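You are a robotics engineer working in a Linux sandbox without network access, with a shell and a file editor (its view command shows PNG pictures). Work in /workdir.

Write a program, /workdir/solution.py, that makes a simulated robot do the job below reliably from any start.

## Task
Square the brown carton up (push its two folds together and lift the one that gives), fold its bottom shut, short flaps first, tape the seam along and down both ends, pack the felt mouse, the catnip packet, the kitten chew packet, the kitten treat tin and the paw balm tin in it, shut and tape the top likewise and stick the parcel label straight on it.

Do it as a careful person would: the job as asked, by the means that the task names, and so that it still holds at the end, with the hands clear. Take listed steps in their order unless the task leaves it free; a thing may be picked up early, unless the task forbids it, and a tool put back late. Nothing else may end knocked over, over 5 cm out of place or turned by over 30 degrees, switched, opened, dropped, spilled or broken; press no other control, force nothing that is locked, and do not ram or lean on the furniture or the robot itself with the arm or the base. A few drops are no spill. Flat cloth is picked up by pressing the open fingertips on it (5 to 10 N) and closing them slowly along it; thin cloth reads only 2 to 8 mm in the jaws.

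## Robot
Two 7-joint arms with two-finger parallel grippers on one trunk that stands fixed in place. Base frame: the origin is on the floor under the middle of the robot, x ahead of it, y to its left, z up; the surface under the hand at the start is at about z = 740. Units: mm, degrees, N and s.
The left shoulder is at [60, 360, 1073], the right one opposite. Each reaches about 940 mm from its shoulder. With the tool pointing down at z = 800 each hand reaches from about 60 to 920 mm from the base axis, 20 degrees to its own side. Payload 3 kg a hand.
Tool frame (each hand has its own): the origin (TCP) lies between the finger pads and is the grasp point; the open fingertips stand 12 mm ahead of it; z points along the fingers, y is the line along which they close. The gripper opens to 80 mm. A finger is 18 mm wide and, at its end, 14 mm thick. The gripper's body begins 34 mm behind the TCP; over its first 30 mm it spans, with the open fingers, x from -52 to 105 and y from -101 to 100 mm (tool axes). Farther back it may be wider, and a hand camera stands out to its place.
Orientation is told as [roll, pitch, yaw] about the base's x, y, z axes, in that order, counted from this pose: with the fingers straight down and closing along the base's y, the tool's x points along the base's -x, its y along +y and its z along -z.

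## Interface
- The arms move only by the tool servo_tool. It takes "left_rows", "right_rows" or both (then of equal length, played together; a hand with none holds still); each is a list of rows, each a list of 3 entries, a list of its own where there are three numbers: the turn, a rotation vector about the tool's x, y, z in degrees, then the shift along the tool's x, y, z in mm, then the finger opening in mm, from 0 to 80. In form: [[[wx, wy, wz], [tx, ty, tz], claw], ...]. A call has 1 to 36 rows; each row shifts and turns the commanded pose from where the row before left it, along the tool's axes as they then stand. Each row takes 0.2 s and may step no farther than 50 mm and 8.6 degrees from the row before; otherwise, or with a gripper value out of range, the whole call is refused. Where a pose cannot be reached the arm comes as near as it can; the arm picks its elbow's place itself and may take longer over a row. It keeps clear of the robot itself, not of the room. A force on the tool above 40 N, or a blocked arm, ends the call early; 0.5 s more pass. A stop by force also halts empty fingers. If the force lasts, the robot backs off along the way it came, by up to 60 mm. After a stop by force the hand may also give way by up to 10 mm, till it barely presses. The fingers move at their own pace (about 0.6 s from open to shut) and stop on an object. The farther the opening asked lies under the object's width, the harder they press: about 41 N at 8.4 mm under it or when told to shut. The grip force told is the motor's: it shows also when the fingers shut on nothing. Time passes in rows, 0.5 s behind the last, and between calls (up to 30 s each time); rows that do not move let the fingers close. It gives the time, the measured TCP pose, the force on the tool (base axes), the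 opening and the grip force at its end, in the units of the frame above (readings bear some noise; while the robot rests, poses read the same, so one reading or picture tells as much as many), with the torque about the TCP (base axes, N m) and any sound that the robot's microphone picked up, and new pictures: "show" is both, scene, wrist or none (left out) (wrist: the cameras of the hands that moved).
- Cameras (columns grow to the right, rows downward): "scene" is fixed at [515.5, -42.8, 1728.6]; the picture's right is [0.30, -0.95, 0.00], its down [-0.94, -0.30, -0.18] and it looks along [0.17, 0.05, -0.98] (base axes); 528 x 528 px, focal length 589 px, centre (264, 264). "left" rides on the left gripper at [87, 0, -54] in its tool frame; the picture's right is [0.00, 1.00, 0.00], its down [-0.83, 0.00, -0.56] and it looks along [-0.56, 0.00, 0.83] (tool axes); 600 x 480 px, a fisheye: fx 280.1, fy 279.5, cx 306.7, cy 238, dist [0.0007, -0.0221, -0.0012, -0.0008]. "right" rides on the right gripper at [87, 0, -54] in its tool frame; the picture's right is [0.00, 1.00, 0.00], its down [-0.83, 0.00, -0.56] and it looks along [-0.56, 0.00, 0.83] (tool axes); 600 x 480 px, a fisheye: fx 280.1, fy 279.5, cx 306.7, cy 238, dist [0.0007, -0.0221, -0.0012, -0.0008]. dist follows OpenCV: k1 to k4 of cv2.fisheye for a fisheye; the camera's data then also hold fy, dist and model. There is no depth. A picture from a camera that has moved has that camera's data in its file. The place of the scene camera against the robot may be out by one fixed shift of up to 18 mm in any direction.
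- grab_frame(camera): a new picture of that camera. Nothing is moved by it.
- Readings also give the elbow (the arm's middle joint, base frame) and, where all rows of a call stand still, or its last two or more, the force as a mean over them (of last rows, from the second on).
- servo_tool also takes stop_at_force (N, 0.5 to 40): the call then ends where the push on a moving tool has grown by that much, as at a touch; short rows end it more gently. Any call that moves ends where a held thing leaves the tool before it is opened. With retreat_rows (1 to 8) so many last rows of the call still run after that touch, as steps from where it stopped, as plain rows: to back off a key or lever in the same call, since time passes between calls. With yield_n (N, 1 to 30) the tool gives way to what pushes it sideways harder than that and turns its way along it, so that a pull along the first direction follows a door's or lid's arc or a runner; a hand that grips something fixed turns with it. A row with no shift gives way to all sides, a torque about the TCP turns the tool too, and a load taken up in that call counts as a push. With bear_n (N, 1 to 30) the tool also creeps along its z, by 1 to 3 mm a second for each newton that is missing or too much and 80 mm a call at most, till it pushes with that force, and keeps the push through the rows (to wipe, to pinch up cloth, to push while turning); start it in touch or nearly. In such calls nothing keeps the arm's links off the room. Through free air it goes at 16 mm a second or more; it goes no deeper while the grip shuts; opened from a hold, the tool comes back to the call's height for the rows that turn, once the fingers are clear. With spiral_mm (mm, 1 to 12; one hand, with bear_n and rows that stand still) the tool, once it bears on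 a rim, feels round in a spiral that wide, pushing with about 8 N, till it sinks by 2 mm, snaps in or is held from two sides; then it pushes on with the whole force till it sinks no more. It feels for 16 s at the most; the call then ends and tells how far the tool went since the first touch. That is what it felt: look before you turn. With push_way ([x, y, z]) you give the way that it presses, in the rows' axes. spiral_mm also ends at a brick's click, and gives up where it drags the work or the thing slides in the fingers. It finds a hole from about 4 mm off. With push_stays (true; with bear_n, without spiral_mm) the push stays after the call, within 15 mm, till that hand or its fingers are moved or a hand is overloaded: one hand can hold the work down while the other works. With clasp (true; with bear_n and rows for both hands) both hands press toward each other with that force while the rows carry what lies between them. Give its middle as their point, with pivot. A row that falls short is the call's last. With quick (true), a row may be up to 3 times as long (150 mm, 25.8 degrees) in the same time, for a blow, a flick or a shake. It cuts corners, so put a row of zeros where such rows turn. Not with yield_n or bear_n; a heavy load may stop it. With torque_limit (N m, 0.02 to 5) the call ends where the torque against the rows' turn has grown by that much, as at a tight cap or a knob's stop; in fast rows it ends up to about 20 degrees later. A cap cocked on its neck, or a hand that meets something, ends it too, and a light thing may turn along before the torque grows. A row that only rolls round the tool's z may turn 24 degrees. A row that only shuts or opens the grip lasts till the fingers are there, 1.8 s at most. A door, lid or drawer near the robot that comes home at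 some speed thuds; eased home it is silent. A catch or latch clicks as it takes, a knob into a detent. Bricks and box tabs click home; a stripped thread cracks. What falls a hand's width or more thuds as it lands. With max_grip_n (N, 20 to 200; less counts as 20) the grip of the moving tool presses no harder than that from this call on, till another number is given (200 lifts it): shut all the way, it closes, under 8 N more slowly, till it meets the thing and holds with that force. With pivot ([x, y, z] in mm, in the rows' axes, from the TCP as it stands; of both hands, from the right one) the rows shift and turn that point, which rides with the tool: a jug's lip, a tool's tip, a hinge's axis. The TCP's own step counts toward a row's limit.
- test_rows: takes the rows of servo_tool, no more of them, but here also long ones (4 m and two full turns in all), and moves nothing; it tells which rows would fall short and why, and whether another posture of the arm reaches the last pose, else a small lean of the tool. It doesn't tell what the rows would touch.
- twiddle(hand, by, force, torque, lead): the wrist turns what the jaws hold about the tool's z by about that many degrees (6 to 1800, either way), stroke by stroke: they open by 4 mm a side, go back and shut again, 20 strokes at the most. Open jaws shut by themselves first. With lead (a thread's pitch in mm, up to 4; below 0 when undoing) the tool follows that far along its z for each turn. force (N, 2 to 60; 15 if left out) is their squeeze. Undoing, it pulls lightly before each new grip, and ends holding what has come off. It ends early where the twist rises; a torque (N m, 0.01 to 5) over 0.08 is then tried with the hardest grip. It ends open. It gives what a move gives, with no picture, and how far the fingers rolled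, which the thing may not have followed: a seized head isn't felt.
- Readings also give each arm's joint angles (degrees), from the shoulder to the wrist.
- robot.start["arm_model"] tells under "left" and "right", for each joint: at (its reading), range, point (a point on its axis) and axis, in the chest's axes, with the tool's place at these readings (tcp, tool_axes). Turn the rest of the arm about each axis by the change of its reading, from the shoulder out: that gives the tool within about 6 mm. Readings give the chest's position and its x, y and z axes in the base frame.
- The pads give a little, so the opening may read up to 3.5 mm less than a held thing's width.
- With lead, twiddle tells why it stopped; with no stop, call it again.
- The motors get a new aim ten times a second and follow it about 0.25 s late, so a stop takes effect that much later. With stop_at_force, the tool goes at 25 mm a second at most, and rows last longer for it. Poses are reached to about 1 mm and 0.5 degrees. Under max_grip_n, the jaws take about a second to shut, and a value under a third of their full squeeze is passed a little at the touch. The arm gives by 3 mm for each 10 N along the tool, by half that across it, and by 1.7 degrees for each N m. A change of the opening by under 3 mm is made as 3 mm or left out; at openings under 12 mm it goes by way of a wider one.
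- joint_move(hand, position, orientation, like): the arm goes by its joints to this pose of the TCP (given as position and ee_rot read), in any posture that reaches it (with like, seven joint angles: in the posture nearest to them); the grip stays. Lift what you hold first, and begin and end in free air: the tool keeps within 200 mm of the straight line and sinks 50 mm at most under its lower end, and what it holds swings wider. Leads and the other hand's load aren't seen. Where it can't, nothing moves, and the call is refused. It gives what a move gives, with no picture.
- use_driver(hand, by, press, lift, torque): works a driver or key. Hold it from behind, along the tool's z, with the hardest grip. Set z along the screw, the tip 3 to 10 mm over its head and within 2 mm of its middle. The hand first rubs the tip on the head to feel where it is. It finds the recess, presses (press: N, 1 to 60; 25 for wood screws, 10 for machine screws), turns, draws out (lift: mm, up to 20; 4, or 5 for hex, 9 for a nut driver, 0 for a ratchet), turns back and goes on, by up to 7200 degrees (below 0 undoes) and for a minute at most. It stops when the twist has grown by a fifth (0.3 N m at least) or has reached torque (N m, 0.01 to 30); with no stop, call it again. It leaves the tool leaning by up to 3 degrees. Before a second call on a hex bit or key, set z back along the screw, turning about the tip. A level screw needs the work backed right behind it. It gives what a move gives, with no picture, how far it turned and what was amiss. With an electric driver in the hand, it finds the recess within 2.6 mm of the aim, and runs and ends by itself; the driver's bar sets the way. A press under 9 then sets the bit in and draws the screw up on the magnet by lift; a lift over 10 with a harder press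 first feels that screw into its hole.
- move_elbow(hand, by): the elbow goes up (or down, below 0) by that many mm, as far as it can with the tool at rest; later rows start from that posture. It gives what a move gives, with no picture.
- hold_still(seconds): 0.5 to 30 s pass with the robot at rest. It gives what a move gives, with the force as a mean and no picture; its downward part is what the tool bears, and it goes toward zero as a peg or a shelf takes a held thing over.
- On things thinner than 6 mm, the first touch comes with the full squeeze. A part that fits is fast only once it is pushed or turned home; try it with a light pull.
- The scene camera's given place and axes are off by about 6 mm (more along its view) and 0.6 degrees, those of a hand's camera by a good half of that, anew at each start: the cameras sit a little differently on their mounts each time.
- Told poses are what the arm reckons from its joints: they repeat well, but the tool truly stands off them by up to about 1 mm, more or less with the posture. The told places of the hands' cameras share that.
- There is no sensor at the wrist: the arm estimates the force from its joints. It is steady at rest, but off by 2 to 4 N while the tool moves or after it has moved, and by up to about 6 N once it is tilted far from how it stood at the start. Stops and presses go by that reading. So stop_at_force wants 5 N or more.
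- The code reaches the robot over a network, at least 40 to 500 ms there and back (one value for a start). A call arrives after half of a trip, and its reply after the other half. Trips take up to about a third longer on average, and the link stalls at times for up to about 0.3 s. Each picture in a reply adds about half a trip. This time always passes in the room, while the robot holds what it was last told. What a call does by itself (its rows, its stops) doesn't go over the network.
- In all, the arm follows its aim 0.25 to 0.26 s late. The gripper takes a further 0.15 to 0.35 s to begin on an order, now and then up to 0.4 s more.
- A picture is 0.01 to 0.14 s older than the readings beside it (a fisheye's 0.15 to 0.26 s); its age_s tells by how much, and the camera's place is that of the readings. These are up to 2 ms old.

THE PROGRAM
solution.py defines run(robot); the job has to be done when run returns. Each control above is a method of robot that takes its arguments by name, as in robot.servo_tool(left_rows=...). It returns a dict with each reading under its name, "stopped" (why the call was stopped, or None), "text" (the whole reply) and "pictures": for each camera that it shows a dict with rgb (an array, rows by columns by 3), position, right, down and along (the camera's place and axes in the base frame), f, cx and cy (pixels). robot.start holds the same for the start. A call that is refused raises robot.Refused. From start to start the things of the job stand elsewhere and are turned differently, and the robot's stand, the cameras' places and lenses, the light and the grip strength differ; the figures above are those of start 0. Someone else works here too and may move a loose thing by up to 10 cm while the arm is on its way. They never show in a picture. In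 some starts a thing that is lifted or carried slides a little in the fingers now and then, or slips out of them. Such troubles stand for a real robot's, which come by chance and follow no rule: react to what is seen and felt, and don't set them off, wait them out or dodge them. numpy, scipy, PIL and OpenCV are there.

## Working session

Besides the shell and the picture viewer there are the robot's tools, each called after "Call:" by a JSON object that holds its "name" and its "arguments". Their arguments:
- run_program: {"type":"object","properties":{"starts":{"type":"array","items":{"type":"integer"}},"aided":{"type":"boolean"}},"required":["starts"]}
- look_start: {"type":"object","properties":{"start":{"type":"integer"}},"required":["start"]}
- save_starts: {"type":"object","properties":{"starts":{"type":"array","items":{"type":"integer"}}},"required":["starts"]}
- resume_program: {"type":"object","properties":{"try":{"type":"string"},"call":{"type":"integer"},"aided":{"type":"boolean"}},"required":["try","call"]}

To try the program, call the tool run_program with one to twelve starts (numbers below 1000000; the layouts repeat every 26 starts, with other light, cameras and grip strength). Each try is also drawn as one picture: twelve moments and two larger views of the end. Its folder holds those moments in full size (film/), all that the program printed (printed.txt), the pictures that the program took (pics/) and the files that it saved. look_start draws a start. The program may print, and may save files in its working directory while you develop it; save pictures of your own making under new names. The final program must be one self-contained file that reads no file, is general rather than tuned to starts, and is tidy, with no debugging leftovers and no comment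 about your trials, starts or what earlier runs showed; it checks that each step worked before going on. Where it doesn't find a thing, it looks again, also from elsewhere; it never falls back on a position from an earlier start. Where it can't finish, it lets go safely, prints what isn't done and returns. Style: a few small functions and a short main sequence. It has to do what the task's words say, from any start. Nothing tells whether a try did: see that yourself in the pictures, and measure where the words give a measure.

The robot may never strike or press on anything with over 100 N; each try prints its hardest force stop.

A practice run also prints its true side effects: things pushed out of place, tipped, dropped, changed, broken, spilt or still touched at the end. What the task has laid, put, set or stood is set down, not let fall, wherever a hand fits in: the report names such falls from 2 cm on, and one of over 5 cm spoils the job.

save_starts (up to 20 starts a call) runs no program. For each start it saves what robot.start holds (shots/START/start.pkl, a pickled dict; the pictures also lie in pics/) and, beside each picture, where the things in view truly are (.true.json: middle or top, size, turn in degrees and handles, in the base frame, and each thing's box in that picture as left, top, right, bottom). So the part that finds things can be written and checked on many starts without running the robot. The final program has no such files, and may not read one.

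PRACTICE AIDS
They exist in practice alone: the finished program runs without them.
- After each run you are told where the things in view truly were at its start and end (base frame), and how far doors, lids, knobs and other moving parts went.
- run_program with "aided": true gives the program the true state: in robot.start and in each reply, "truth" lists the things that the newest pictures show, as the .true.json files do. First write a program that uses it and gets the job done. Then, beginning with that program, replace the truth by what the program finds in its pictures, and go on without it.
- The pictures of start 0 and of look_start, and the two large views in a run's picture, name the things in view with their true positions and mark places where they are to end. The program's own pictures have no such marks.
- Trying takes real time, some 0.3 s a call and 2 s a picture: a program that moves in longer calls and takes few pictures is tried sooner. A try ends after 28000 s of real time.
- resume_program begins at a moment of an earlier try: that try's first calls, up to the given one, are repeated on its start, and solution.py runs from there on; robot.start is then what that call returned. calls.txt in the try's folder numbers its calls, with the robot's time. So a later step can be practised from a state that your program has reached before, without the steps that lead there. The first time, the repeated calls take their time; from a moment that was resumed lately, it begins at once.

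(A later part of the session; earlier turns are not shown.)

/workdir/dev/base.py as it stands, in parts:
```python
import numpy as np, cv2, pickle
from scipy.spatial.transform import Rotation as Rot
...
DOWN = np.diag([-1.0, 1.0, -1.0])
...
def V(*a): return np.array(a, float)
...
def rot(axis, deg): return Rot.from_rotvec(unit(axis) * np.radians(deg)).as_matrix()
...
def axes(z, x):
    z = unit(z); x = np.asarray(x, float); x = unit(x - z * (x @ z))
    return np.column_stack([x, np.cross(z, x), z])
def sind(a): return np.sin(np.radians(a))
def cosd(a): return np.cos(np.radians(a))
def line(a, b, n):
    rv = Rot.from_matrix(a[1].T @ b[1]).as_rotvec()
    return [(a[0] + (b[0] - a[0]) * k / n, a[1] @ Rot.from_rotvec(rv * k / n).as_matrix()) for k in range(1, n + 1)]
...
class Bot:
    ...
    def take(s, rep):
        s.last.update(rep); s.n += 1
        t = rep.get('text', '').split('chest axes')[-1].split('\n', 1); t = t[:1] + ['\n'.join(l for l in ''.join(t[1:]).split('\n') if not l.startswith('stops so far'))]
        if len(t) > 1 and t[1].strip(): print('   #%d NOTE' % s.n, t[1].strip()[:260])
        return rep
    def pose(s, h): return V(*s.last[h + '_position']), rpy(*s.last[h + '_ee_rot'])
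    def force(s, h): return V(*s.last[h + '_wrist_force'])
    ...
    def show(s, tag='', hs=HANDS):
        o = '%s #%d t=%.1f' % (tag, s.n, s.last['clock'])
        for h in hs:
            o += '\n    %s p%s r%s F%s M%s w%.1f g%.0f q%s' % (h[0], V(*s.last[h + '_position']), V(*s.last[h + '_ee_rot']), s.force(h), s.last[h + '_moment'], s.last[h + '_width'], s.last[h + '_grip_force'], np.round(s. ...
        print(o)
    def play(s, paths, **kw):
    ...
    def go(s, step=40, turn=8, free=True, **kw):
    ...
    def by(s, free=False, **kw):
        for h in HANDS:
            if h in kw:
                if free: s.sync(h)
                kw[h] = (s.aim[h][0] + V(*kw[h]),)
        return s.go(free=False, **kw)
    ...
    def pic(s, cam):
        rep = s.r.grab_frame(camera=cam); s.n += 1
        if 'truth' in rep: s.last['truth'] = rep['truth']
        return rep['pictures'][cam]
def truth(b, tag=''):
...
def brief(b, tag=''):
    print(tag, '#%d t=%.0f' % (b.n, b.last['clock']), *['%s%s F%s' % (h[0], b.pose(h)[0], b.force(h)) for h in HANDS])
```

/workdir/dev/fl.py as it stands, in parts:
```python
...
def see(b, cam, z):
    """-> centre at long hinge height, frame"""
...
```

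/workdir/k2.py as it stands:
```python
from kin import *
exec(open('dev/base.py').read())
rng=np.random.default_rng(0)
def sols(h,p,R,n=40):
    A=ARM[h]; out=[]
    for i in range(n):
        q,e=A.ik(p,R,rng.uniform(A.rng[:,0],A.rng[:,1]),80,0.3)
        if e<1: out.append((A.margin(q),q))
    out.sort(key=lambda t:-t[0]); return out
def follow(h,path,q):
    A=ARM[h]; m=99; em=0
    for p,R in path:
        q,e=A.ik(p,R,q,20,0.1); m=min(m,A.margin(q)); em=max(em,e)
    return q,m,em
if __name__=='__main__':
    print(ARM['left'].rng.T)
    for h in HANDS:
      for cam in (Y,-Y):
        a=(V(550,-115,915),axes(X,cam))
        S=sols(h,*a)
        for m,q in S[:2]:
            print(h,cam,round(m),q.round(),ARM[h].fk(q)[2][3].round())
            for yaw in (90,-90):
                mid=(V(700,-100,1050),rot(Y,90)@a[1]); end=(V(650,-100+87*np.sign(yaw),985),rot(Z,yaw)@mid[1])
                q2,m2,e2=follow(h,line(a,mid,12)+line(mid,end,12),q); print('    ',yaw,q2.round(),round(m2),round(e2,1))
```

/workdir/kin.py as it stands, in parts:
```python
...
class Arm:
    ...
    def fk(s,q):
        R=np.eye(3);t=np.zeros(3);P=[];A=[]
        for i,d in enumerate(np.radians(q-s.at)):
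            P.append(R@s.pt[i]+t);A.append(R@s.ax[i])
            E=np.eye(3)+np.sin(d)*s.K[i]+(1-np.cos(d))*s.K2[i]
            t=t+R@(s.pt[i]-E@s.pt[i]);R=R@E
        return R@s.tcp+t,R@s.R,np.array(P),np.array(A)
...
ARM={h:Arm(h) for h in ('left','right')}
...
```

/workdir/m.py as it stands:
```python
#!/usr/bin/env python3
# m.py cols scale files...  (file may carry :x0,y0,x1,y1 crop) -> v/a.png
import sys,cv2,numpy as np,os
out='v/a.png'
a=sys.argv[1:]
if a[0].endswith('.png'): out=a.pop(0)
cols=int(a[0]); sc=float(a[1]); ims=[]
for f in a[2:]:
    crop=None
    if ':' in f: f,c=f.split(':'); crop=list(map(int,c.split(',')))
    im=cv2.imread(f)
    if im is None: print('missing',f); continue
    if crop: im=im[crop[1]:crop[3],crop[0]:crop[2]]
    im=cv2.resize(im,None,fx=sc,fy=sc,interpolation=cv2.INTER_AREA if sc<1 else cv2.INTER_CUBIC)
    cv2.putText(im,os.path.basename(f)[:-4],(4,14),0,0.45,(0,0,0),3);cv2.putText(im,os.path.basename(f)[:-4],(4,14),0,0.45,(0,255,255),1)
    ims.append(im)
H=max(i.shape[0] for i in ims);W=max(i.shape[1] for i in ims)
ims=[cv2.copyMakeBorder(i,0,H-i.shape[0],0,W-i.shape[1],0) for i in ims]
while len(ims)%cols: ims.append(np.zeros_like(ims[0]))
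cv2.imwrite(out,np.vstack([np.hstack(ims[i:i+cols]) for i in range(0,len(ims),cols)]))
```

View /workdir/v/a.png

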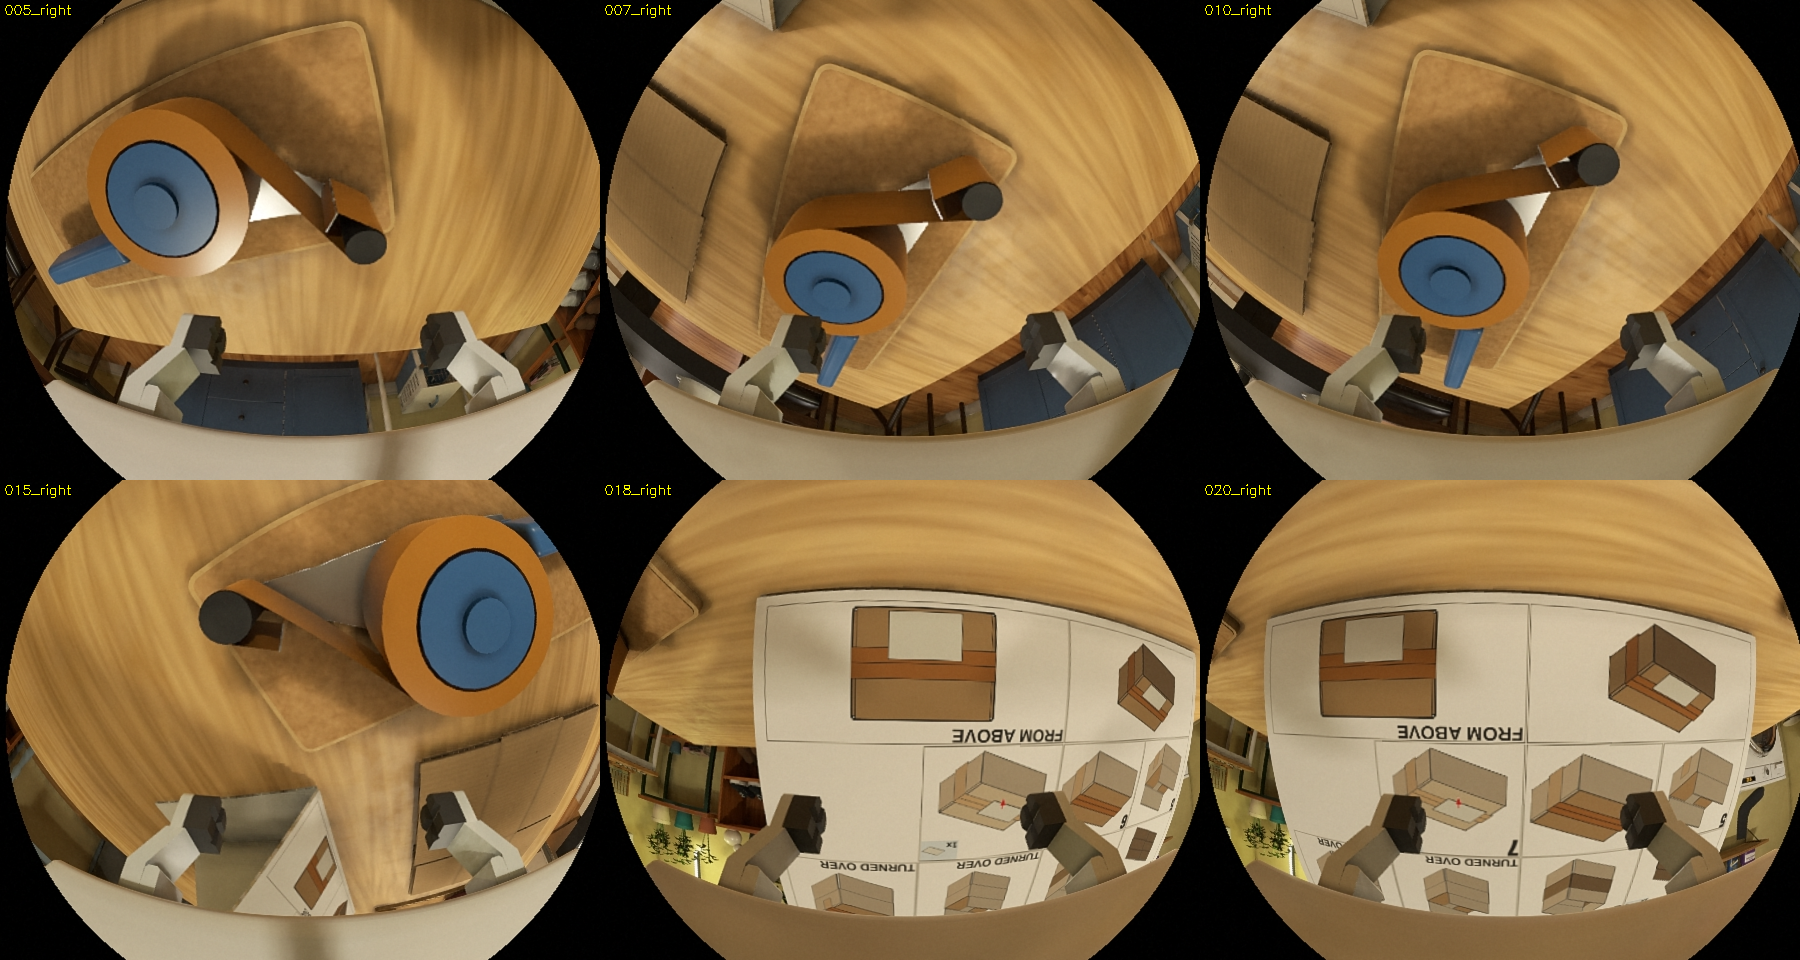

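```bash
cd /workdir
python3 - <<'EOF'
s=open('/workdir/dev/base.py').read()
i=s.index("        t = rep.get('text'"); j=s.index("        return rep\n    def pose")
s=s[:i]+'''        for l in rep.get('text', '').split('\\n'):
            if l.strip() and not l.startswith(('clock', 'left_', 'right_', 'chest', 'stops so far', 'left joints', 'right joints')) and '.png' not in l: print('   #%d NOTE' % s.n, l[:240])
'''+s[j:]
s=s.replace("import numpy as np, cv2, pickle","import numpy as np, cv2, pickle, warnings\nwarnings.simplefilter('ignore')")
open('/workdir/dev/base.py','w').write(s)
EOF
cat > dev/gun.py <<'EOF'
GRASP = V(-186, 33.5)
def gun_pose(roller, u, v):
    R = np.column_stack([-u, v, np.cross(-u, v)])
    return roller + GRASP[0] * u + GRASP[1] * v, R
def take_gun(b):
    b.pic('right'); g = truth(b)['blue tape gun']
    u = rot(Z, g['yaw']) @ X; v = np.cross(Z, u); roller = V(*g['centre']) + 141.5 * u - 50.5 * v
    p, R = gun_pose(roller, u, v)
    b.go(right=(p + Z * 70, R, 55))
    b.go(right=(p, R), step=15)
    b.go(right=(p, R, 0), free=False, max_grip_n=200); b.show('grip', ['right'])
    b.by(right=Z * 60, step=10); b.show('lift', ['right']); b.pic('right'); truth(b)
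    return p, R
def on_box(box, x, z, g):
    c, F = box; ex = F[:, 0]
    return gun_pose(c + Z * 1.8 + ex * x + Z * z, ex * sind(g) - Z * cosd(g), ex * cosd(g) + Z * sind(g))
EOF
cat > dev/e1.py <<'EOF'
def look(b, tag):
    b.show(tag, ['right']); b.pic('scene'); b.pic('left'); t = truth(b)
    for k, e in t.items():
        if 'tape' in k and 'gun' not in k: print(k, e)
def run(robot):
    b = Bot(robot); b.claw = {'left': 50, 'right': 0}
    b.go(left=((516.5, -30, 925),), step=5); b.show('hold', ['left']); box = see(b, 'right', 916.5)
    b.go(right=((640, -400, 1000), DOWN, 55))
    take_gun(b)
    b.by(right=Z * 250)
    b.go(right=on_box(box, 170, 60, 0)); look(b, 'ready')
    b.go(right=on_box(box, 140, -50, -5), step=20); look(b, 'beside')
    W = 113.6 + 12
    for d in (0, 3, 6):
        b.go(right=on_box(box, W - d, -50, -5), step=3, free=False); b.take(robot.hold_still(seconds=0.5)); brief(b, 'press%d' % d)
    look(b, 'pressed')
    for z in (-35, -20, -5):
        b.go(right=on_box(box, W - 6, z, -5), step=5, free=False); b.show('up%d' % z, ['right'])
    look(b, 'up')
    b.play({'right': [on_box(box, 111.6 + np.interp(a, [0, 90], [8, 10]) * cosd(a), -2 + 10 * sind(a), 0) for a in (0, 20, 40, 60, 80, 90)]}); look(b, 'corner')
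    for x in (95, 80, 65):
        b.go(right=on_box(box, x, 8, 0), step=5, free=False); b.show('top%d' % x, ['right'])
    look(b, 'top')
EOF
cat dev/base.py dev/sq.py dev/fl.py dev/gun.py dev/e1.py > solution.py
```

```text
(no output)
```

Call:
{"name": "resume_program", "arguments": {"try": "020_start104", "call": 64, "aided": true}}

```text
start 104: the program crashed; ended at 159 s after 4 calls; force stops 0; side effects: gift back bottom is still touched; gift front bottom is still touched; picture: runs/022_start104/film.png
truly, at the start (base frame, mm): brown carton middle [666.0, -18.0, 742.0], turned -90.0 degrees; felt mouse middle [661.0, 173.0, 762.0], turned 0.0 degrees; brown carton inside top [627.0, -18.0, 828.0], turned -90.0 degrees; catnip packet middle [836.0, 313.0, 766.0], turned -88.0 degrees; kitten chew packet middle [752.0, 315.0, 767.0], turned -93.0 degrees; kitten treat tin middle [836.0, 193.0, 771.0], turned -90.0 degrees; paw balm tin middle [756.0, 215.0, 764.0], turned -90.0 degrees; parcel label middle [583.0, 297.0, 825.0], turned -90.0 degrees; label feeder middle [609.0, 297.0, 787.0], turned -90.0 degrees; goods board middle [700.0, 255.0, 745.0], turned -90.0 degrees; brown carton back bottom flap middle [576.0, -188.0, 752.0], turned to 0.0 degrees (shut 90.0, open 0.0); brown carton front bottom flap middle [577.0, -18.0, 742.0], turned to 0.0 degrees (shut 90.0, open 0.0); brown carton left bottom flap middle [581.0, 7.0, 749.0], turned to 0.0 degrees (shut 90.0, open 0.0); brown carton back wall middle [665.0, -188.0, 752.0], turned to 178.0 degrees (shut 90.0, open 0.0); brown carton left wall middle [666.0, 7.0, 749.0], turned to 2.0 degrees (shut 90.0, open 0.0); tea towel middle [450.0, 702.0, 882.0], its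 own corners [[283.0, 815.0, 880.0], [285.0, 811.0, 882.0], [292.0, 812.0, 883.0], [296.0, 812.0, 886.0]], 27% lying open
truly, at the end (base frame, mm): brown carton middle [574.0, -123.0, 871.0], turned -3.0 degrees; felt mouse middle [661.0, 173.0, 762.0], turned 0.0 degrees; brown carton inside top [578.0, -37.0, 911.0], turned -3.0 degrees; catnip packet middle [836.0, 313.0, 766.0], turned -88.0 degrees; kitten chew packet middle [752.0, 315.0, 767.0], turned -93.0 degrees; kitten treat tin middle [836.0, 193.0, 771.0], turned -90.0 degrees; paw balm tin middle [756.0, 215.0, 764.0], turned -90.0 degrees; parcel label middle [583.0, 297.0, 825.0], turned -90.0 degrees; brown carton left bottom flap middle [513.0, -35.0, 913.0], turned to 90.0 degrees (shut 90.0, open 0.0); brown carton left wall middle [470.0, -31.0, 871.0], turned to 87.7 degrees (shut 90.0, open 0.0); brown carton front bottom flap middle [576.0, -80.0, 917.0], turned to 90.3 degrees (shut 90.0, open 0.0); brown carton back bottom flap middle [587.0, 7.0, 917.0], turned to 90.3 degrees (shut 90.0, open 0.0); brown carton back wall middle [590.0, 50.0, 871.0], turned to 92.3 degrees (shut 90.0, open 0.0); brown carton right bottom flap middle [650.0, -39.0, 913.0], turned to 90.0 degrees (shut 90.0, open 0.0); brown carton left top flap middle [470.0, -31.0, 786.0], turned to 0.0 degrees (shut 90.0, open 0.0); brown carton front top flap middle [574.0, -121.0, 783.0], turned to 3.1 degrees (shut 90.0, open 0.0)
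truly, parts that move: brown carton back bottom flap turns from 90 (shut) to 0 (open) degrees: 0 at the start, 0 to 90.3 on the way, 90.3 at the end; brown carton front bottom flap turns from 90 (shut) to 0 (open) degrees: 0 at the start, 0 to 90.3 on the way, 90.3 at the end; brown carton left bottom flap turns from 90 (shut) to 0 (open) degrees: 0 at the start, 0 to 90 on the way, 90 at the end; brown carton back wall turns from 90 (shut) to 0 (open) degrees: 178 at the start, 92.2 to 178 on the way, 92.3 at the end; brown carton left wall turns from 90 (shut) to 0 (open) degrees: 2 at the start, 2 to 87.8 on the way, 87.7 at the end; brown carton right bottom flap turns from 90 (shut) to 0 (open) degrees: 89.8 at the start, 89.2 to 90 on the way, 90 at the end; brown carton right wall turns from 90 (shut) to 0 (open) degrees: 87.7 at the start, 87.7 to 87.8 on the way, 87.8 at the end; brown carton right top flap turns from 90 (shut) to 0 (open) degrees: -0 at the start, -0 to -0 on the way, -0 at the end
hold #1 t=153.6
    l p[516.3 -31.  930.9] r[ 0.  -0.3 -3.2] F[-4.   2.5 16.8] M[0.1, 0.19, 0.11] w48.4 g0 q[ 66.  21. -26. 115.  12.  46.  29.]
 TRUE BBF:90 BW:92 C[574, -123, 871] y-3 t90 FBF:90 FTF:3 LBF:90 LTF:0 LW:88 RBF:90
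    box [582.  -36.5 871. ] -3.0 [87.7]
 TRUE BBF:90 BW:92 C[574, -123, 871] y-3 t90 FBF:90 FTF:3 LBF:90 LTF:0 LW:88 RBF:90
Traceback (most recent call last):
  File "solution.py", line 226, in run
    take_gun(b)
    ~~~~~~~~^^^
  File "solution.py", line 207, in take_gun
    b.pic('right'); g = truth(b)['blue tape gun']
                        ~~~~~~~~^^^^^^^^^^^^^^^^^
KeyError: 'blue tape gun'
```

```bash
cd /workdir && cat runs/022_start104/printed.txt; ls runs/022_start104/pics/*.png
```

```text
hold #1 t=153.6
    l p[516.3 -31.  930.9] r[ 0.  -0.3 -3.2] F[-4.   2.5 16.8] M[0.1, 0.19, 0.11] w48.4 g0 q[ 66.  21. -26. 115.  12.  46.  29.]
 TRUE BBF:90 BW:92 C[574, -123, 871] y-3 t90 FBF:90 FTF:3 LBF:90 LTF:0 LW:88 RBF:90
    box [582.  -36.5 871. ] -3.0 [87.7]
 TRUE BBF:90 BW:92 C[574, -123, 871] y-3 t90 FBF:90 FTF:3 LBF:90 LTF:0 LW:88 RBF:90
Traceback (most recent call last):
  File "solution.py", line 226, in run
    take_gun(b)
    ~~~~~~~~^^^
  File "solution.py", line 207, in take_gun
    b.pic('right'); g = truth(b)['blue tape gun']
                        ~~~~~~~~^^^^^^^^^^^^^^^^^
KeyError: 'blue tape gun'
runs/022_start104/pics/092_right.png
runs/022_start104/pics/094_right.png
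runs/022_start104/pics/097_right.png
```

```bash
cd /workdir && sed -i "s/b.pic('right'); g = truth(b)\['blue tape gun'\]/b.pic('right'); g = truth(b).get('blue tape gun', dict(centre=[740, -451, 779], yaw=16))/" dev/gun.py && cat dev/base.py dev/sq.py dev/fl.py dev/gun.py dev/e1.py > solution.py
```

```text
(no output)
```

Call:
{"name": "resume_program", "arguments": {"try": "020_start104", "call": 64, "aided": true}}

```text
start 104: the program ran to its end; ended at 206 s after 37 calls; force stops 0; side effects: gift back bottom is still touched; gift front bottom is still touched; gift gun is still touched; picture: runs/023_start104/film.png
truly, at the start (base frame, mm): brown carton middle [666.0, -18.0, 742.0], turned -90.0 degrees; felt mouse middle [661.0, 173.0, 762.0], turned 0.0 degrees; brown carton inside top [627.0, -18.0, 828.0], turned -90.0 degrees; catnip packet middle [836.0, 313.0, 766.0], turned -88.0 degrees; kitten chew packet middle [752.0, 315.0, 767.0], turned -93.0 degrees; kitten treat tin middle [836.0, 193.0, 771.0], turned -90.0 degrees; paw balm tin middle [756.0, 215.0, 764.0], turned -90.0 degrees; parcel label middle [583.0, 297.0, 825.0], turned -90.0 degrees; label feeder middle [609.0, 297.0, 787.0], turned -90.0 degrees; goods board middle [700.0, 255.0, 745.0], turned -90.0 degrees; brown carton back bottom flap middle [576.0, -188.0, 752.0], turned to 0.0 degrees (shut 90.0, open 0.0); brown carton front bottom flap middle [577.0, -18.0, 742.0], turned to 0.0 degrees (shut 90.0, open 0.0); brown carton left bottom flap middle [581.0, 7.0, 749.0], turned to 0.0 degrees (shut 90.0, open 0.0); brown carton back wall middle [665.0, -188.0, 752.0], turned to 178.0 degrees (shut 90.0, open 0.0); brown carton left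 wall middle [666.0, 7.0, 749.0], turned to 2.0 degrees (shut 90.0, open 0.0); tea towel middle [450.0, 702.0, 882.0], its own corners [[283.0, 815.0, 880.0], [285.0, 811.0, 882.0], [292.0, 812.0, 883.0], [296.0, 812.0, 886.0]], 27% lying open
truly, at the end (base frame, mm): brown carton middle [574.0, -123.0, 871.0], turned -3.0 degrees; felt mouse middle [661.0, 173.0, 762.0], turned 0.0 degrees; brown carton inside top [579.0, -37.0, 911.0], turned -3.0 degrees; catnip packet middle [836.0, 313.0, 766.0], turned -88.0 degrees; kitten chew packet middle [752.0, 315.0, 767.0], turned -93.0 degrees; kitten treat tin middle [836.0, 193.0, 771.0], turned -90.0 degrees; paw balm tin middle [756.0, 215.0, 764.0], turned -90.0 degrees; parcel label middle [583.0, 297.0, 825.0], turned -90.0 degrees; brown carton left bottom flap middle [513.0, -35.0, 913.0], turned to 90.0 degrees (shut 90.0, open 0.0); blue tape gun middle [699.0, -26.0, 1069.0], turned 89.0 degrees; brown carton left wall middle [470.0, -31.0, 871.0], turned to 87.7 degrees (shut 90.0, open 0.0); brown carton front bottom flap middle [576.0, -80.0, 917.0], turned to 90.3 degrees (shut 90.0, open 0.0); brown carton back bottom flap middle [588.0, 7.0, 917.0], turned to 90.3 degrees (shut 90.0, open 0.0); brown carton back wall middle [590.0, 50.0, 871.0], turned to 92.3 degrees (shut 90.0, open 0.0); brown carton right bottom flap middle [651.0, -39.0, 913.0], turned to 90.0 degrees (shut 90.0, open 0.0); brown carton left top flap middle [470.0, -31.0, 786.0], turned to 0.0 degrees (shut 90.0, open 0.0)
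truly, parts that move: brown carton back bottom flap turns from 90 (shut) to 0 (open) degrees: 0 at the start, 0 to 90.3 on the way, 90.3 at the end; brown carton front bottom flap turns from 90 (shut) to 0 (open) degrees: 0 at the start, 0 to 90.3 on the way, 90.3 at the end; brown carton left bottom flap turns from 90 (shut) to 0 (open) degrees: 0 at the start, 0 to 90 on the way, 90 at the end; brown carton back wall turns from 90 (shut) to 0 (open) degrees: 178 at the start, 92.2 to 178 on the way, 92.3 at the end; brown carton left wall turns from 90 (shut) to 0 (open) degrees: 2 at the start, 2 to 87.8 on the way, 87.7 at the end; brown carton right bottom flap turns from 90 (shut) to 0 (open) degrees: 89.2 at the start, 89.2 to 90 on the way, 90 at the end; brown carton left top flap turns from 90 (shut) to 0 (open) degrees: 0 at the start, 0 to 0 on the way, 0 at the end; brown carton right wall turns from 90 (shut) to 0 (open) degrees: 87.8 at the start, 87.8 to 87.8 on the way, 87.8 at the end
side #14 t=179.8
    r p[ 771.3  -46.3 1050.6] r[-88.8  85.2 178. ] F[ 0.2  0.8 -2.8] M[-0.43, -0.04, 0.12] w22.0 g21 q[-7. 45. 25. 82. 83. 68. 60.]
 TRUE BBF:90 BW:92 C[574, -123, 871] y-3 t90 FBF:90 G[786, -32, 1004] y101 t108 LBF:90 LTF:0 LW:88 RBF:90
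press0 #18 t=185 l[516.8 -31.1 930.9] F[-5.5  1.1 18.4] r[ 757.1  -45.6 1050.4] F[ 1.7  1.2 -2.8]
press3 #20 t=187 l[516.8 -31.1 930.9] F[-5.6  1.  18.4] r[ 754.7  -46.1 1050.4] F[ 1.3  1.5 -2.4]
press6 #22 t=190 l[516.8 -31.1 930.9] F[-5.6  0.9 18.6] r[ 752.1  -45.5 1050.4] F[ 2.6  1.7 -2.4]
pressed #22 t=189.7
    r p[ 752.1  -45.5 1050.4] r[-91.5  85.9 174.8] F[ 2.6  1.7 -2.4] M[-0.37, -0.51, -0.29] w22.3 g21 q[-9. 42. 26. 88. 86. 68. 56.]
 TRUE BBF:90 BW:92 C[574, -123, 871] y-3 t90 FBF:90 G[768, -31, 1005] y96 t108 LBF:90 LTF:0 LW:88 RBF:90
up-35 #25 t=192.4
    r p[ 751.9  -45.1 1065.3] r[-89.4  85.8 176.9] F[ 3.7  0.  -3. ] M[-0.43, -0.55, -0.14] w22.3 g21 q[-9. 40. 26. 88. 85. 68. 58.]
up-20 #26 t=193.9
    r p[ 752.1  -45.6 1080.5] r[-90.1  85.7 176.3] F[ 2.2  1.  -3.2] M[-0.49, -0.39, -0.32] w22.3 g21 q[-9. 39. 26. 88. 85. 68. 59.]
up-5 #27 t=195.5
    r p[ 752.3  -45.3 1094.9] r[-89.8  85.6 176.8] F[ 1.5  0.6 -4.8] M[-0.24, -0.41, -0.19] w22.3 g21 q[-9. 38. 27. 88. 85. 68. 60.]
up #27 t=195.5
    r p[ 752.3  -45.3 1094.9] r[-89.8  85.6 176.8] F[ 1.5  0.6 -4.8] M[-0.24, -0.41, -0.19] w22.3 g21 q[-9. 38. 27. 88. 85. 68. 60.]
 TRUE BBF:90 BW:92 C[574, -123, 871] y-3 t90 FBF:90 G[768, -31, 1049] y96 t108 LBF:90 LTF:0 LW:88 RBF:90
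corner #30 t=198.9
    r p[ 728.   -44.  1113.8] r[141.8  89.6  48.8] F[2.  0.9 0.1] M[-0.14, -0.28, -0.11] w22.0 g21 q[-11.  33.  28.  93.  87.  69.  55.]
 TRUE BBF:90 BW:92 C[574, -123, 871] y-3 t90 FBF:90 G[747, -30, 1069] y84 t108 LBF:90 LTF:0 LW:88 RBF:90
top95 #33 t=201.9
    r p[ 710.8  -43.  1113.7] r[-136.7   89.1  130.5] F[0.  2.8 2.7] M[-0.03, 0.14, -0.05] w22.0 g20 q[-12.  30.  29.  97.  89.  69.  54.]
top80 #34 t=203.4
    r p[ 695.5  -42.2 1113.9] r[-139.1   89.2  128. ] F[0.8 0.5 2.2] M[0.09, 0.07, 0.06] w22.0 g21 q[-12.  28.  29. 101.  90.  69.  53.]
top65 #35 t=204.9
    r p[ 681.   -41.6 1113.5] r[-141.2   89.2  125.9] F[1.9 1.3 5.4] M[-0.08, 0.19, 0.06] w22.0 g21 q[-13.  26.  30. 104.  91.  70.  52.]
top #35 t=204.9
    r p[ 681.   -41.6 1113.5] r[-141.2   89.2  125.9] F[1.9 1.3 5.4] M[-0.08, 0.19, 0.06] w22.0 g21 q[-13.  26.  30. 104.  91.  70.  52.]
 TRUE BBF:90 BW:92 C[574, -123, 871] y-3 t90 FBF:90 G[699, -26, 1069] y89 t109 LBF:90 LTF:0 LW:88 RBF:90
```

```bash
cd /workdir && cat runs/023_start104/printed.txt | head -32; ls runs/023_start104/pics/*.png | xargs -n1 basename | tr '\n' ' '
```

```text
hold #1 t=153.6
    l p[516.6 -30.7 931. ] r[ 0.  -0.3 -3.2] F[-5.   1.9 18.5] M[0.17, 0.14, 0.19] w48.7 g0 q[ 66.  21. -26. 115.  12.  46.  29.]
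 TRUE BBF:90 BW:92 C[574, -123, 871] y-3 t90 FBF:90 FTF:3 LBF:90 LTF:0 LW:88 RBF:90
    box [582.  -36.5 871. ] -3.0 [87.7]
 TRUE BBF:90 BW:92 C[574, -123, 871] y-3 t90 FBF:90 FTF:3 LBF:90 LTF:0 LW:88 RBF:90
grip #7 t=165.5
    r p[ 700.9 -480.   779.1] r[ 0.   0.1 15.8] F[-2.2 -0.8  4.7] M[0.18, 0.15, -0.03] w22.0 g21 q[-11.  42.   1. 102.  -1.  36. -26.]
lift #8 t=167.6
    r p[ 701.  -479.2  837.8] r[-0.3  0.2 15.8] F[ 0.1 -0.8 -3. ] M[-0.14, 0.02, -0.18] w22.0 g21 q[-11.  36.   1. 104.  -1.  41. -26.]
 TRUE BBF:90 BW:92 C[574, -123, 871] y-3 t90 FBF:90 G[739, -451, 823] y16 t18 LBF:90 LW:88 RBF:90
ready #11 t=176.4
    r p[ 784.8  -48.7 1164.4] r[83.6 89.7 -9.4] F[ 0.2  2.6 -4.1] M[-0.39, 0.01, 0.06] w22.0 g21 q[-7. 40. 25. 76. 82. 69. 66.]
 TRUE BBF:90 BW:92 C[574, -123, 871] y-3 t90 FBF:90 G[803, -34, 1120] y86 t108 LBF:90 LTF:0 LW:88 RBF:90
beside #14 t=179.8
    r p[ 771.3  -46.3 1050.6] r[-88.8  85.2 178. ] F[ 0.2  0.8 -2.8] M[-0.43, -0.04, 0.12] w22.0 g21 q[-7. 45. 25. 82. 83. 68. 60.]
 TRUE BBF:90 BW:92 C[574, -123, 871] y-3 t90 FBF:90 G[786, -32, 1004] y101 t108 LBF:90 LTF:0 LW:88 RBF:90
press0 #18 t=185 l[516.8 -31.1 930.9] F[-5.5  1.1 18.4] r[ 757.1  -45.6 1050.4] F[ 1.7  1.2 -2.8]
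press3 #20 t=187 l[516.8 -31.1 930.9] F[-5.6  1.  18.4] r[ 754.7  -46.1 1050.4] F[ 1.3  1.5 -2.4]
press6 #22 t=190 l[516.8 -31.1 930.9] F[-5.6  0.9 18.6] r[ 752.1  -45.5 1050.4] F[ 2.6  1.7 -2.4]
pressed #22 t=189.7
    r p[ 752.1  -45.5 1050.4] r[-91.5  85.9 174.8] F[ 2.6  1.7 -2.4] M[-0.37, -0.51, -0.29] w22.3 g21 q[-9. 42. 26. 88. 86. 68. 56.]
 TRUE BBF:90 BW:92 C[574, -123, 871] y-3 t90 FBF:90 G[768, -31, 1005] y96 t108 LBF:90 LTF:0 LW:88 RBF:90
up-35 #25 t=192.4
    r p[ 751.9  -45.1 1065.3] r[-89.4  85.8 176.9] F[ 3.7  0.  -3. ] M[-0.43, -0.55, -0.14] w22.3 g21 q[-9. 40. 26. 88. 85. 68. 58.]
up-20 #26 t=193.9
    r p[ 752.1  -45.6 1080.5] r[-90.1  85.7 176.3] F[ 2.2  1.  -3.2] M[-0.49, -0.39, -0.32] w22.3 g21 q[-9. 39. 26. 88. 85. 68. 59.]
up-5 #27 t=195.5
    r p[ 752.3  -45.3 1094.9] r[-89.8  85.6 176.8] F[ 1.5  0.6 -4.8] M[-0.24, -0.41, -0.19] w22.3 g21 q[-9. 38. 27. 88. 85. 68. 60.]
up #27 t=195.5
    r p[ 752.3  -45.3 1094.9] r[-89.8  85.6 176.8] F[ 1.5  0.6 -4.8] M[-0.24, -0.41, -0.19] w22.3 g21 q[-9. 38. 27. 88. 85. 68. 60.]
 TRUE BBF:90 BW:92 C[574, -123, 871] y-3 t90 FBF:90 G[768, -31, 1049] y96 t108 LBF:90 LTF:0 LW:88 RBF:90
corner #30 t=198.9
093_right.png 095_right.png 097_right.png 103_right.png 107_scene.png 108_left.png 110_scene.png 111_left.png 119_scene.png 120_left.png 124_scene.png 125_left.png 127_scene.png 128_left.png 132_scene.png 133_left.png 
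```

```bash
cd /workdir && P=runs/023_start104/pics; ./m.py 3 1 $P/103_right.png $P/108_left.png $P/120_left.png $P/128_left.png $P/133_left.png $P/132_scene.png
```

```text
(no output)
```

View /workdir/v/a.png

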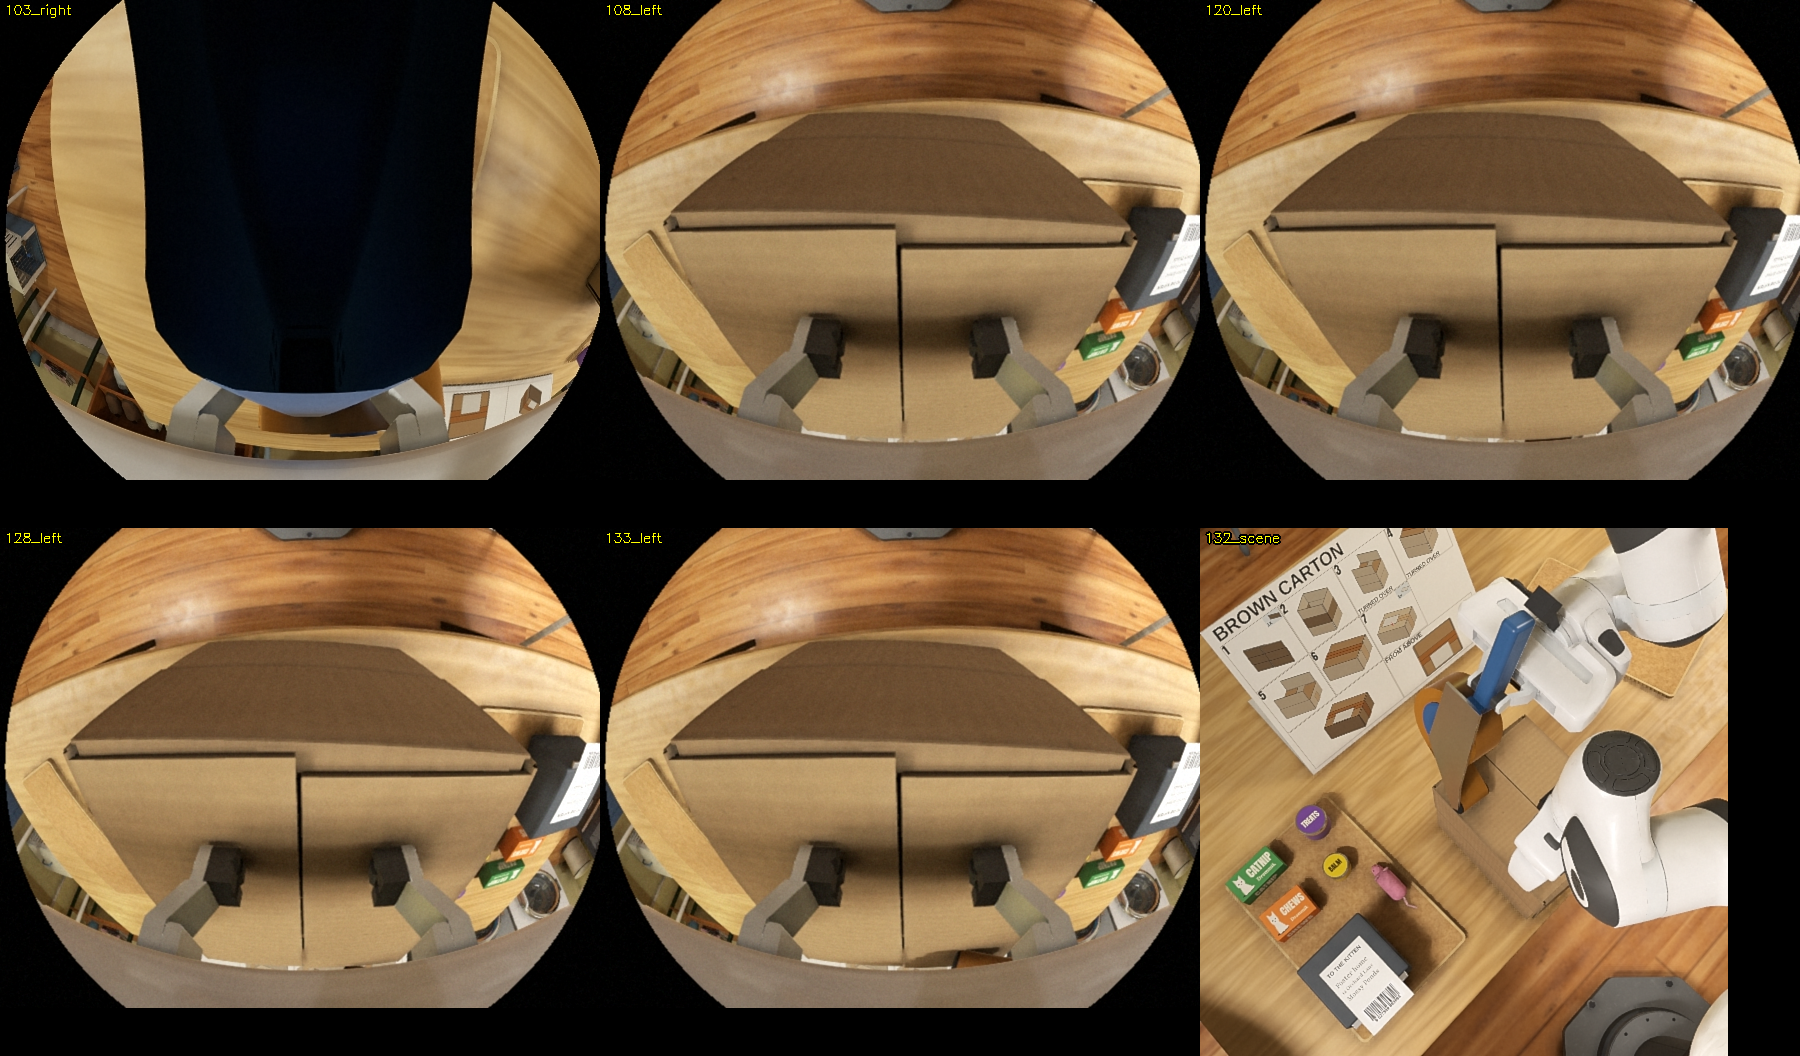

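```bash
cd /workdir
cat > k4.py <<'EOF'
from k2 import *
exec(open('dev/fl.py').read())
def gp(roller,u,v,pre=25):
    w=np.cross(u,v); return roller-190*u+33.5*v, axes(-w*cosd(pre)+u*sind(pre),u)
def ob(c,x,z,g): return gp(c+X*x+Z*z, X*sind(g)-Z*cosd(g), X*cosd(g)+Z*sind(g))
for ctr,yaw in (((740,-451),16),((687,-361),4),((650,-451),16),((740,-361),3)):
    u=rot(Z,yaw)@X; v=np.cross(Z,u); r=V(*ctr,779)+141.5*u-50.5*v
    a=gp(r,u,v); S=sols('right',*a,30)
    print(ctr,yaw)
    for m,q in S[:3]:
        o=[round(m),q.round(),ARM['right'].fk(q)[2][3].round()]
        for zt in (918,838):
            c=V(585,-35,zt)
            up=(a[0]+Z*250,a[1]); 
            q1,m1,e1=follow('right',line(a,up,8)+line(up,ob(c,150,60,0),16)+line(ob(c,150,60,0),ob(c,125,-50,-5),4),q)
            q2,m2,e2=follow('right',line(ob(c,125,-50,-5),ob(c,125,10,0),3)+line(ob(c,125,10,0),ob(c,-110,10,60),14)+line(ob(c,-110,10,60),ob(c,-125,-50,70),4)+line(ob(c,-125,-50,70),ob(c,-125,-50,30),4),q1)
            o+=[q1.round(),round(m1),round(e1),q2.round(),round(m2),round(e2)]
        print('  ',*o)
EOF
python3 k4.py
```

```text
(740, -451) 16
   39 [ -63.   60.   47.  109.  -76.   19. -163.] [ 252. -600. 1185.] [-28.  58.  64.  82.  18.  48. -85.] 35 0 [ -68.   61.  103.  166.   14.  -19. -109.] 0 217 [-26.  64.  61.  83.  19.  45. -92.] 35 0 [ -59.   70.   85.  166.    7.  -27. -119.] 0 198
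   39 [ -63.   60.   47.  109.  -76.   19. -163.] [ 251. -600. 1184.] [-28.  58.  64.  82.  18.  48. -85.] 35 0 [ -68.   61.  103.  166.   14.  -19. -109.] 0 217 [-26.  64.  61.  83.  19.  45. -92.] 35 0 [ -59.   70.   85.  166.    7.  -27. -119.] 0 198
   39 [ -63.   60.   48.  109.  -77.   20. -163.] [ 250. -602. 1183.] [-28.  58.  64.  82.  18.  48. -85.] 35 0 [ -68.   61.  103.  166.   14.  -19. -109.] 0 217 [-26.  64.  61.  83.  19.  45. -92.] 35 0 [ -59.   70.   85.  166.    7.  -27. -119.] 0 198
(687, -361) 4
   51 [ -54.   48.   43.  121. -101.   18. -114.] [ 269. -549. 1238.] [-27.  58.  63.  82.  20.  48. -86.] 41 0 [ -68.   61.  103.  166.   14.  -19. -109.] 0 217 [-25.  63.  60.  83.  20.  45. -93.] 36 0 [ -59.   70.   85.  166.    7.  -27. -119.] 0 198
   39 [ -36.   41.   25.  119.  -96.    6. -110.] [ 291. -488. 1264.] [-26.  57.  62.  82.  22.  49. -87.] 39 0 [ -68.   61.  103.  166.   14.  -19. -109.] 0 216 [-25.  62.  59.  83.  22.  45. -93.] 37 0 [ -59.   70.   85.  166.    7.  -27. -119.] 0 198
   32 [ 109.  -67. -118.  123. -109.   38. -122.] [ 228. -626. 1160.] [ 147.  -73. -101.   82.   -8.   47.  -72.] 15 0 [ 112.  -62.  -77.  166.   16.  -19. -110.] 0 215 [ 148.  -77. -105.   83.   -8.   43.  -78.] 16 0 [ 121.  -71.  -94.  166.   10.  -27. -121.] 0 196
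(650, -451) 16
   47 [  9.  33. -17. 124.  92.  17.  72.] [ 301. -346. 1293.] [ 37.  44. -36.  77.  91.  84. 119.] 0 732 [115. -56. -77. 140. 160.  -5. 108.] 0 699 [ 33.  48. -29.  78.  91.  80. 119.] 0 692 [120. -61. -90. 142. 156.   2. 101.] 0 664
   45 [ 27.  39. -36. 125.  98.  28.  74.] [ 304. -289. 1278.] [ 37.  44. -36.  77.  91.  84. 119.] 0 732 [115. -56. -77. 140. 160.  -5. 108.] 0 699 [ 33.  48. -29.  78.  91.  80. 119.] 0 692 [120. -61. -90. 142. 156.   2. 101.] 0 664
   45 [ 28.  39. -37. 125.  99.  28.  74.] [ 304. -287. 1277.] [ 37.  44. -36.  77.  91.  84. 119.] 0 732 [115. -56. -77. 140. 160.  -5. 108.] 0 699 [ 33.  48. -29.  78.  91.  80. 119.] 0 692 [120. -61. -90. 142. 156.   2. 101.] 0 664
(740, -361) 3
   48 [ -47.   51.   40.  112.  -90.   18. -122.] [ 294. -533. 1221.] [-27.  58.  63.  82.  20.  48. -86.] 41 0 [ -68.   61.  103.  166.   14.  -19. -109.] 0 217 [-25.  63.  60.  83.  21.  45. -93.] 36 0 [ -59.   70.   85.  166.    7.  -27. -119.] 0 198
   46 [ -50.   53.   43.  112.  -92.   21. -122.] [ 290. -544. 1214.] [-27.  58.  63.  82.  19.  48. -86.] 41 0 [ -68.   61.  103.  166.   14.  -19. -109.] 0 217 [-25.  63.  60.  83.  20.  45. -92.] 36 0 [ -59.   70.   85.  166.    7.  -27. -119.] 0 198
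   40 [ -32.   44.   23.  113.  -78.    7. -125.] [ 311. -478. 1246.] [-26.  56.  62.  82.  22.  49. -87.] 42 0 [ -68.   61.  103.  166.   14.  -19. -109.] 0 216 [-25.  62.  58.  83.  22.  45. -94.] 37 0 [ -59.   70.   85.  166.    7.  -27. -119.] 0 198
```

```bash
cd /workdir && cat > k4.py <<'EOF'
from k2 import *
def gp(roller,u,v,pre,flip):
    w=np.cross(u,v); return roller-190*u+33.5*v, axes(-w*cosd(pre)+u*sind(pre),u*flip)
def ob(c,yaw,x,z,g,pre,flip):
    ex=rot(Z,yaw)@X; return gp(c+ex*x+Z*z, ex*sind(g)-Z*cosd(g), ex*cosd(g)+Z*sind(g),pre,flip)
for pre,flip in ((22,1),):
  for c,yaw in ((V(585,-35,918),0),(V(620,0,918),0),(V(620,0,838),0),(V(620,-20,918),-15)):
    print('pre',pre,c,yaw)
    for k in ((125,-50,-5),(-110,10,55),(-125,-50,58),(-135,-50,30)):
        S=sols('right',*ob(c,yaw,*k,pre,flip),24); seen=[]
        for m,q in S:
            if all(np.abs(q-s).max()>25 for s in seen) and abs(q[0])<100 and len(seen)<3: seen.append(q); print('   ',k,round(m),q.round(),ARM['right'].fk(q)[2][3].round())
EOF
python3 k4.py
```

```text
pre 22 [585. -35. 918.] 0
    (125, -50, -5) 59 [  23.   40.  -15.   78.   83.   76. -108.] [ 311. -276. 1265.]
    (125, -50, -5) 41 [-28.  58.  64.  83.  23.  48. -89.] [ 349. -430. 1207.]
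    (-110, 10, 55) 5 [-78.  55. 116. 156. 159.  12.  93.] [ 180. -577. 1285.]
    (-110, 10, 55) 4 [  -4.  -48.   49.  170.  136.   64. -180.] [-136. -284. 1323.]
    (-125, -50, 58) 8 [-73.  56. 101. 162. 156.  23.  82.] [ 211. -579. 1262.]
    (-125, -50, 58) 2 [ -75.   96.   72.  161. -162.   20.   -5.] [ 218. -639. 1014.]
    (-135, -50, 30) 23 [ -68.   76.   85.  150. -120.    5.    2.] [ 251. -616. 1142.]
    (-135, -50, 30) 17 [  52.  -23.  -16.  157.  112.   39. -172.] [  48. -413. 1395.]
    (-135, -50, 30) 16 [  23.  -23.   12.  158.  114.   49. -167.] [  10. -362. 1396.]
pre 22 [620.   0. 918.] 0
    (125, -50, -5) 50 [  10.   49.    9.   63.   67.   68. -100.] [ 346. -298. 1218.]
    (125, -50, -5) 44 [ -8.  55.  41.  65.  41.  57. -93.] [ 360. -348. 1202.]
    (-110, 10, 55) 12 [ -18.  -46.   62.  162.  139.   67. -178.] [-107. -228. 1320.]
    (-110, 10, 55) 12 [ -63.   87.   89.  150. -148.   18.    4.] [ 277. -603. 1089.]
    (-110, 10, 55) 6 [-68.  50. 109. 148. 158.  13.  94.] [ 218. -540. 1295.]
    (-125, -50, 58) 8 [-63.  53.  97. 154. 156.  24.  84.] [ 246. -539. 1273.]
    (-125, -50, 58) 8 [ -25.  -47.   77.  166.  154.   74. -186.] [-107. -195. 1300.]
    (-135, -50, 30) 23 [ -59.   76.   84.  142. -120.    5.    3.] [ 290. -582. 1140.]
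    (-135, -50, 30) 22 [ -28.  -30.   61.  152.  121.   65. -159.] [ -14. -238. 1367.]
    (-135, -50, 30) 13 [-58.  58.  90. 159. -16. -20. -85.] [ 270. -544. 1242.]
pre 22 [620.   0. 838.] 0
    (125, -50, -5) 41 [  -2.   58.   30.   65.   51.   58. -102.] [ 367. -330. 1179.]
    (-110, 10, 55) 11 [-59.  55.  92. 150. 153.  21.  86.] [ 262. -538. 1257.]
    (-110, 10, 55) 11 [ -33.  -45.   81.  163.  151.   76. -186.] [ -74. -175. 1306.]
    (-110, 10, 55) 2 [ -63.   97.   75.  148. -159.   18.   -2.] [ 272. -602. 1016.]
    (-125, -50, 58) 17 [-53.  59.  78. 153. 147.  31.  78.] [ 293. -533. 1222.]
    (-125, -50, 58) 1 [ -44.  -42.   99.  164.  163.   82. -197.] [ -45. -148. 1298.]
    (-135, -50, 30) 25 [  30.   -2.    5.  149.  122.   50. -183.] [ 120. -317. 1391.]
    (-135, -50, 30) 24 [ -21.   -3.   56.  150.  123.   52. -182.] [ 113. -307. 1391.]
    (-135, -50, 30) 22 [ -66.    7.  102.  149.  121.   45. -187.] [ 142. -345. 1389.]
pre 22 [620. -20. 918.] -15
    (125, -50, -5) 63 [   7.   36.    7.   84.   78.   55. -107.] [ 307. -317. 1282.]
    (125, -50, -5) 62 [  28.   37.  -21.   84.   92.   65. -107.] [ 297. -268. 1278.]
    (125, -50, -5) 42 [-31.  57.  65.  89.  26.  31. -87.] [ 340. -443. 1218.]
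    (-110, 10, 55) 6 [ -23.  -64.   79.  154.  158.   51. -162.] [-164. -179. 1228.]
    (-110, 10, 55) 3 [ -55.   74.   96.  151. -161.   38.   35.] [ 301. -559. 1167.]
    (-135, -50, 30) 24 [ -30.  -39.   74.  149.  140.   52. -152.] [ -59. -202. 1333.]
```

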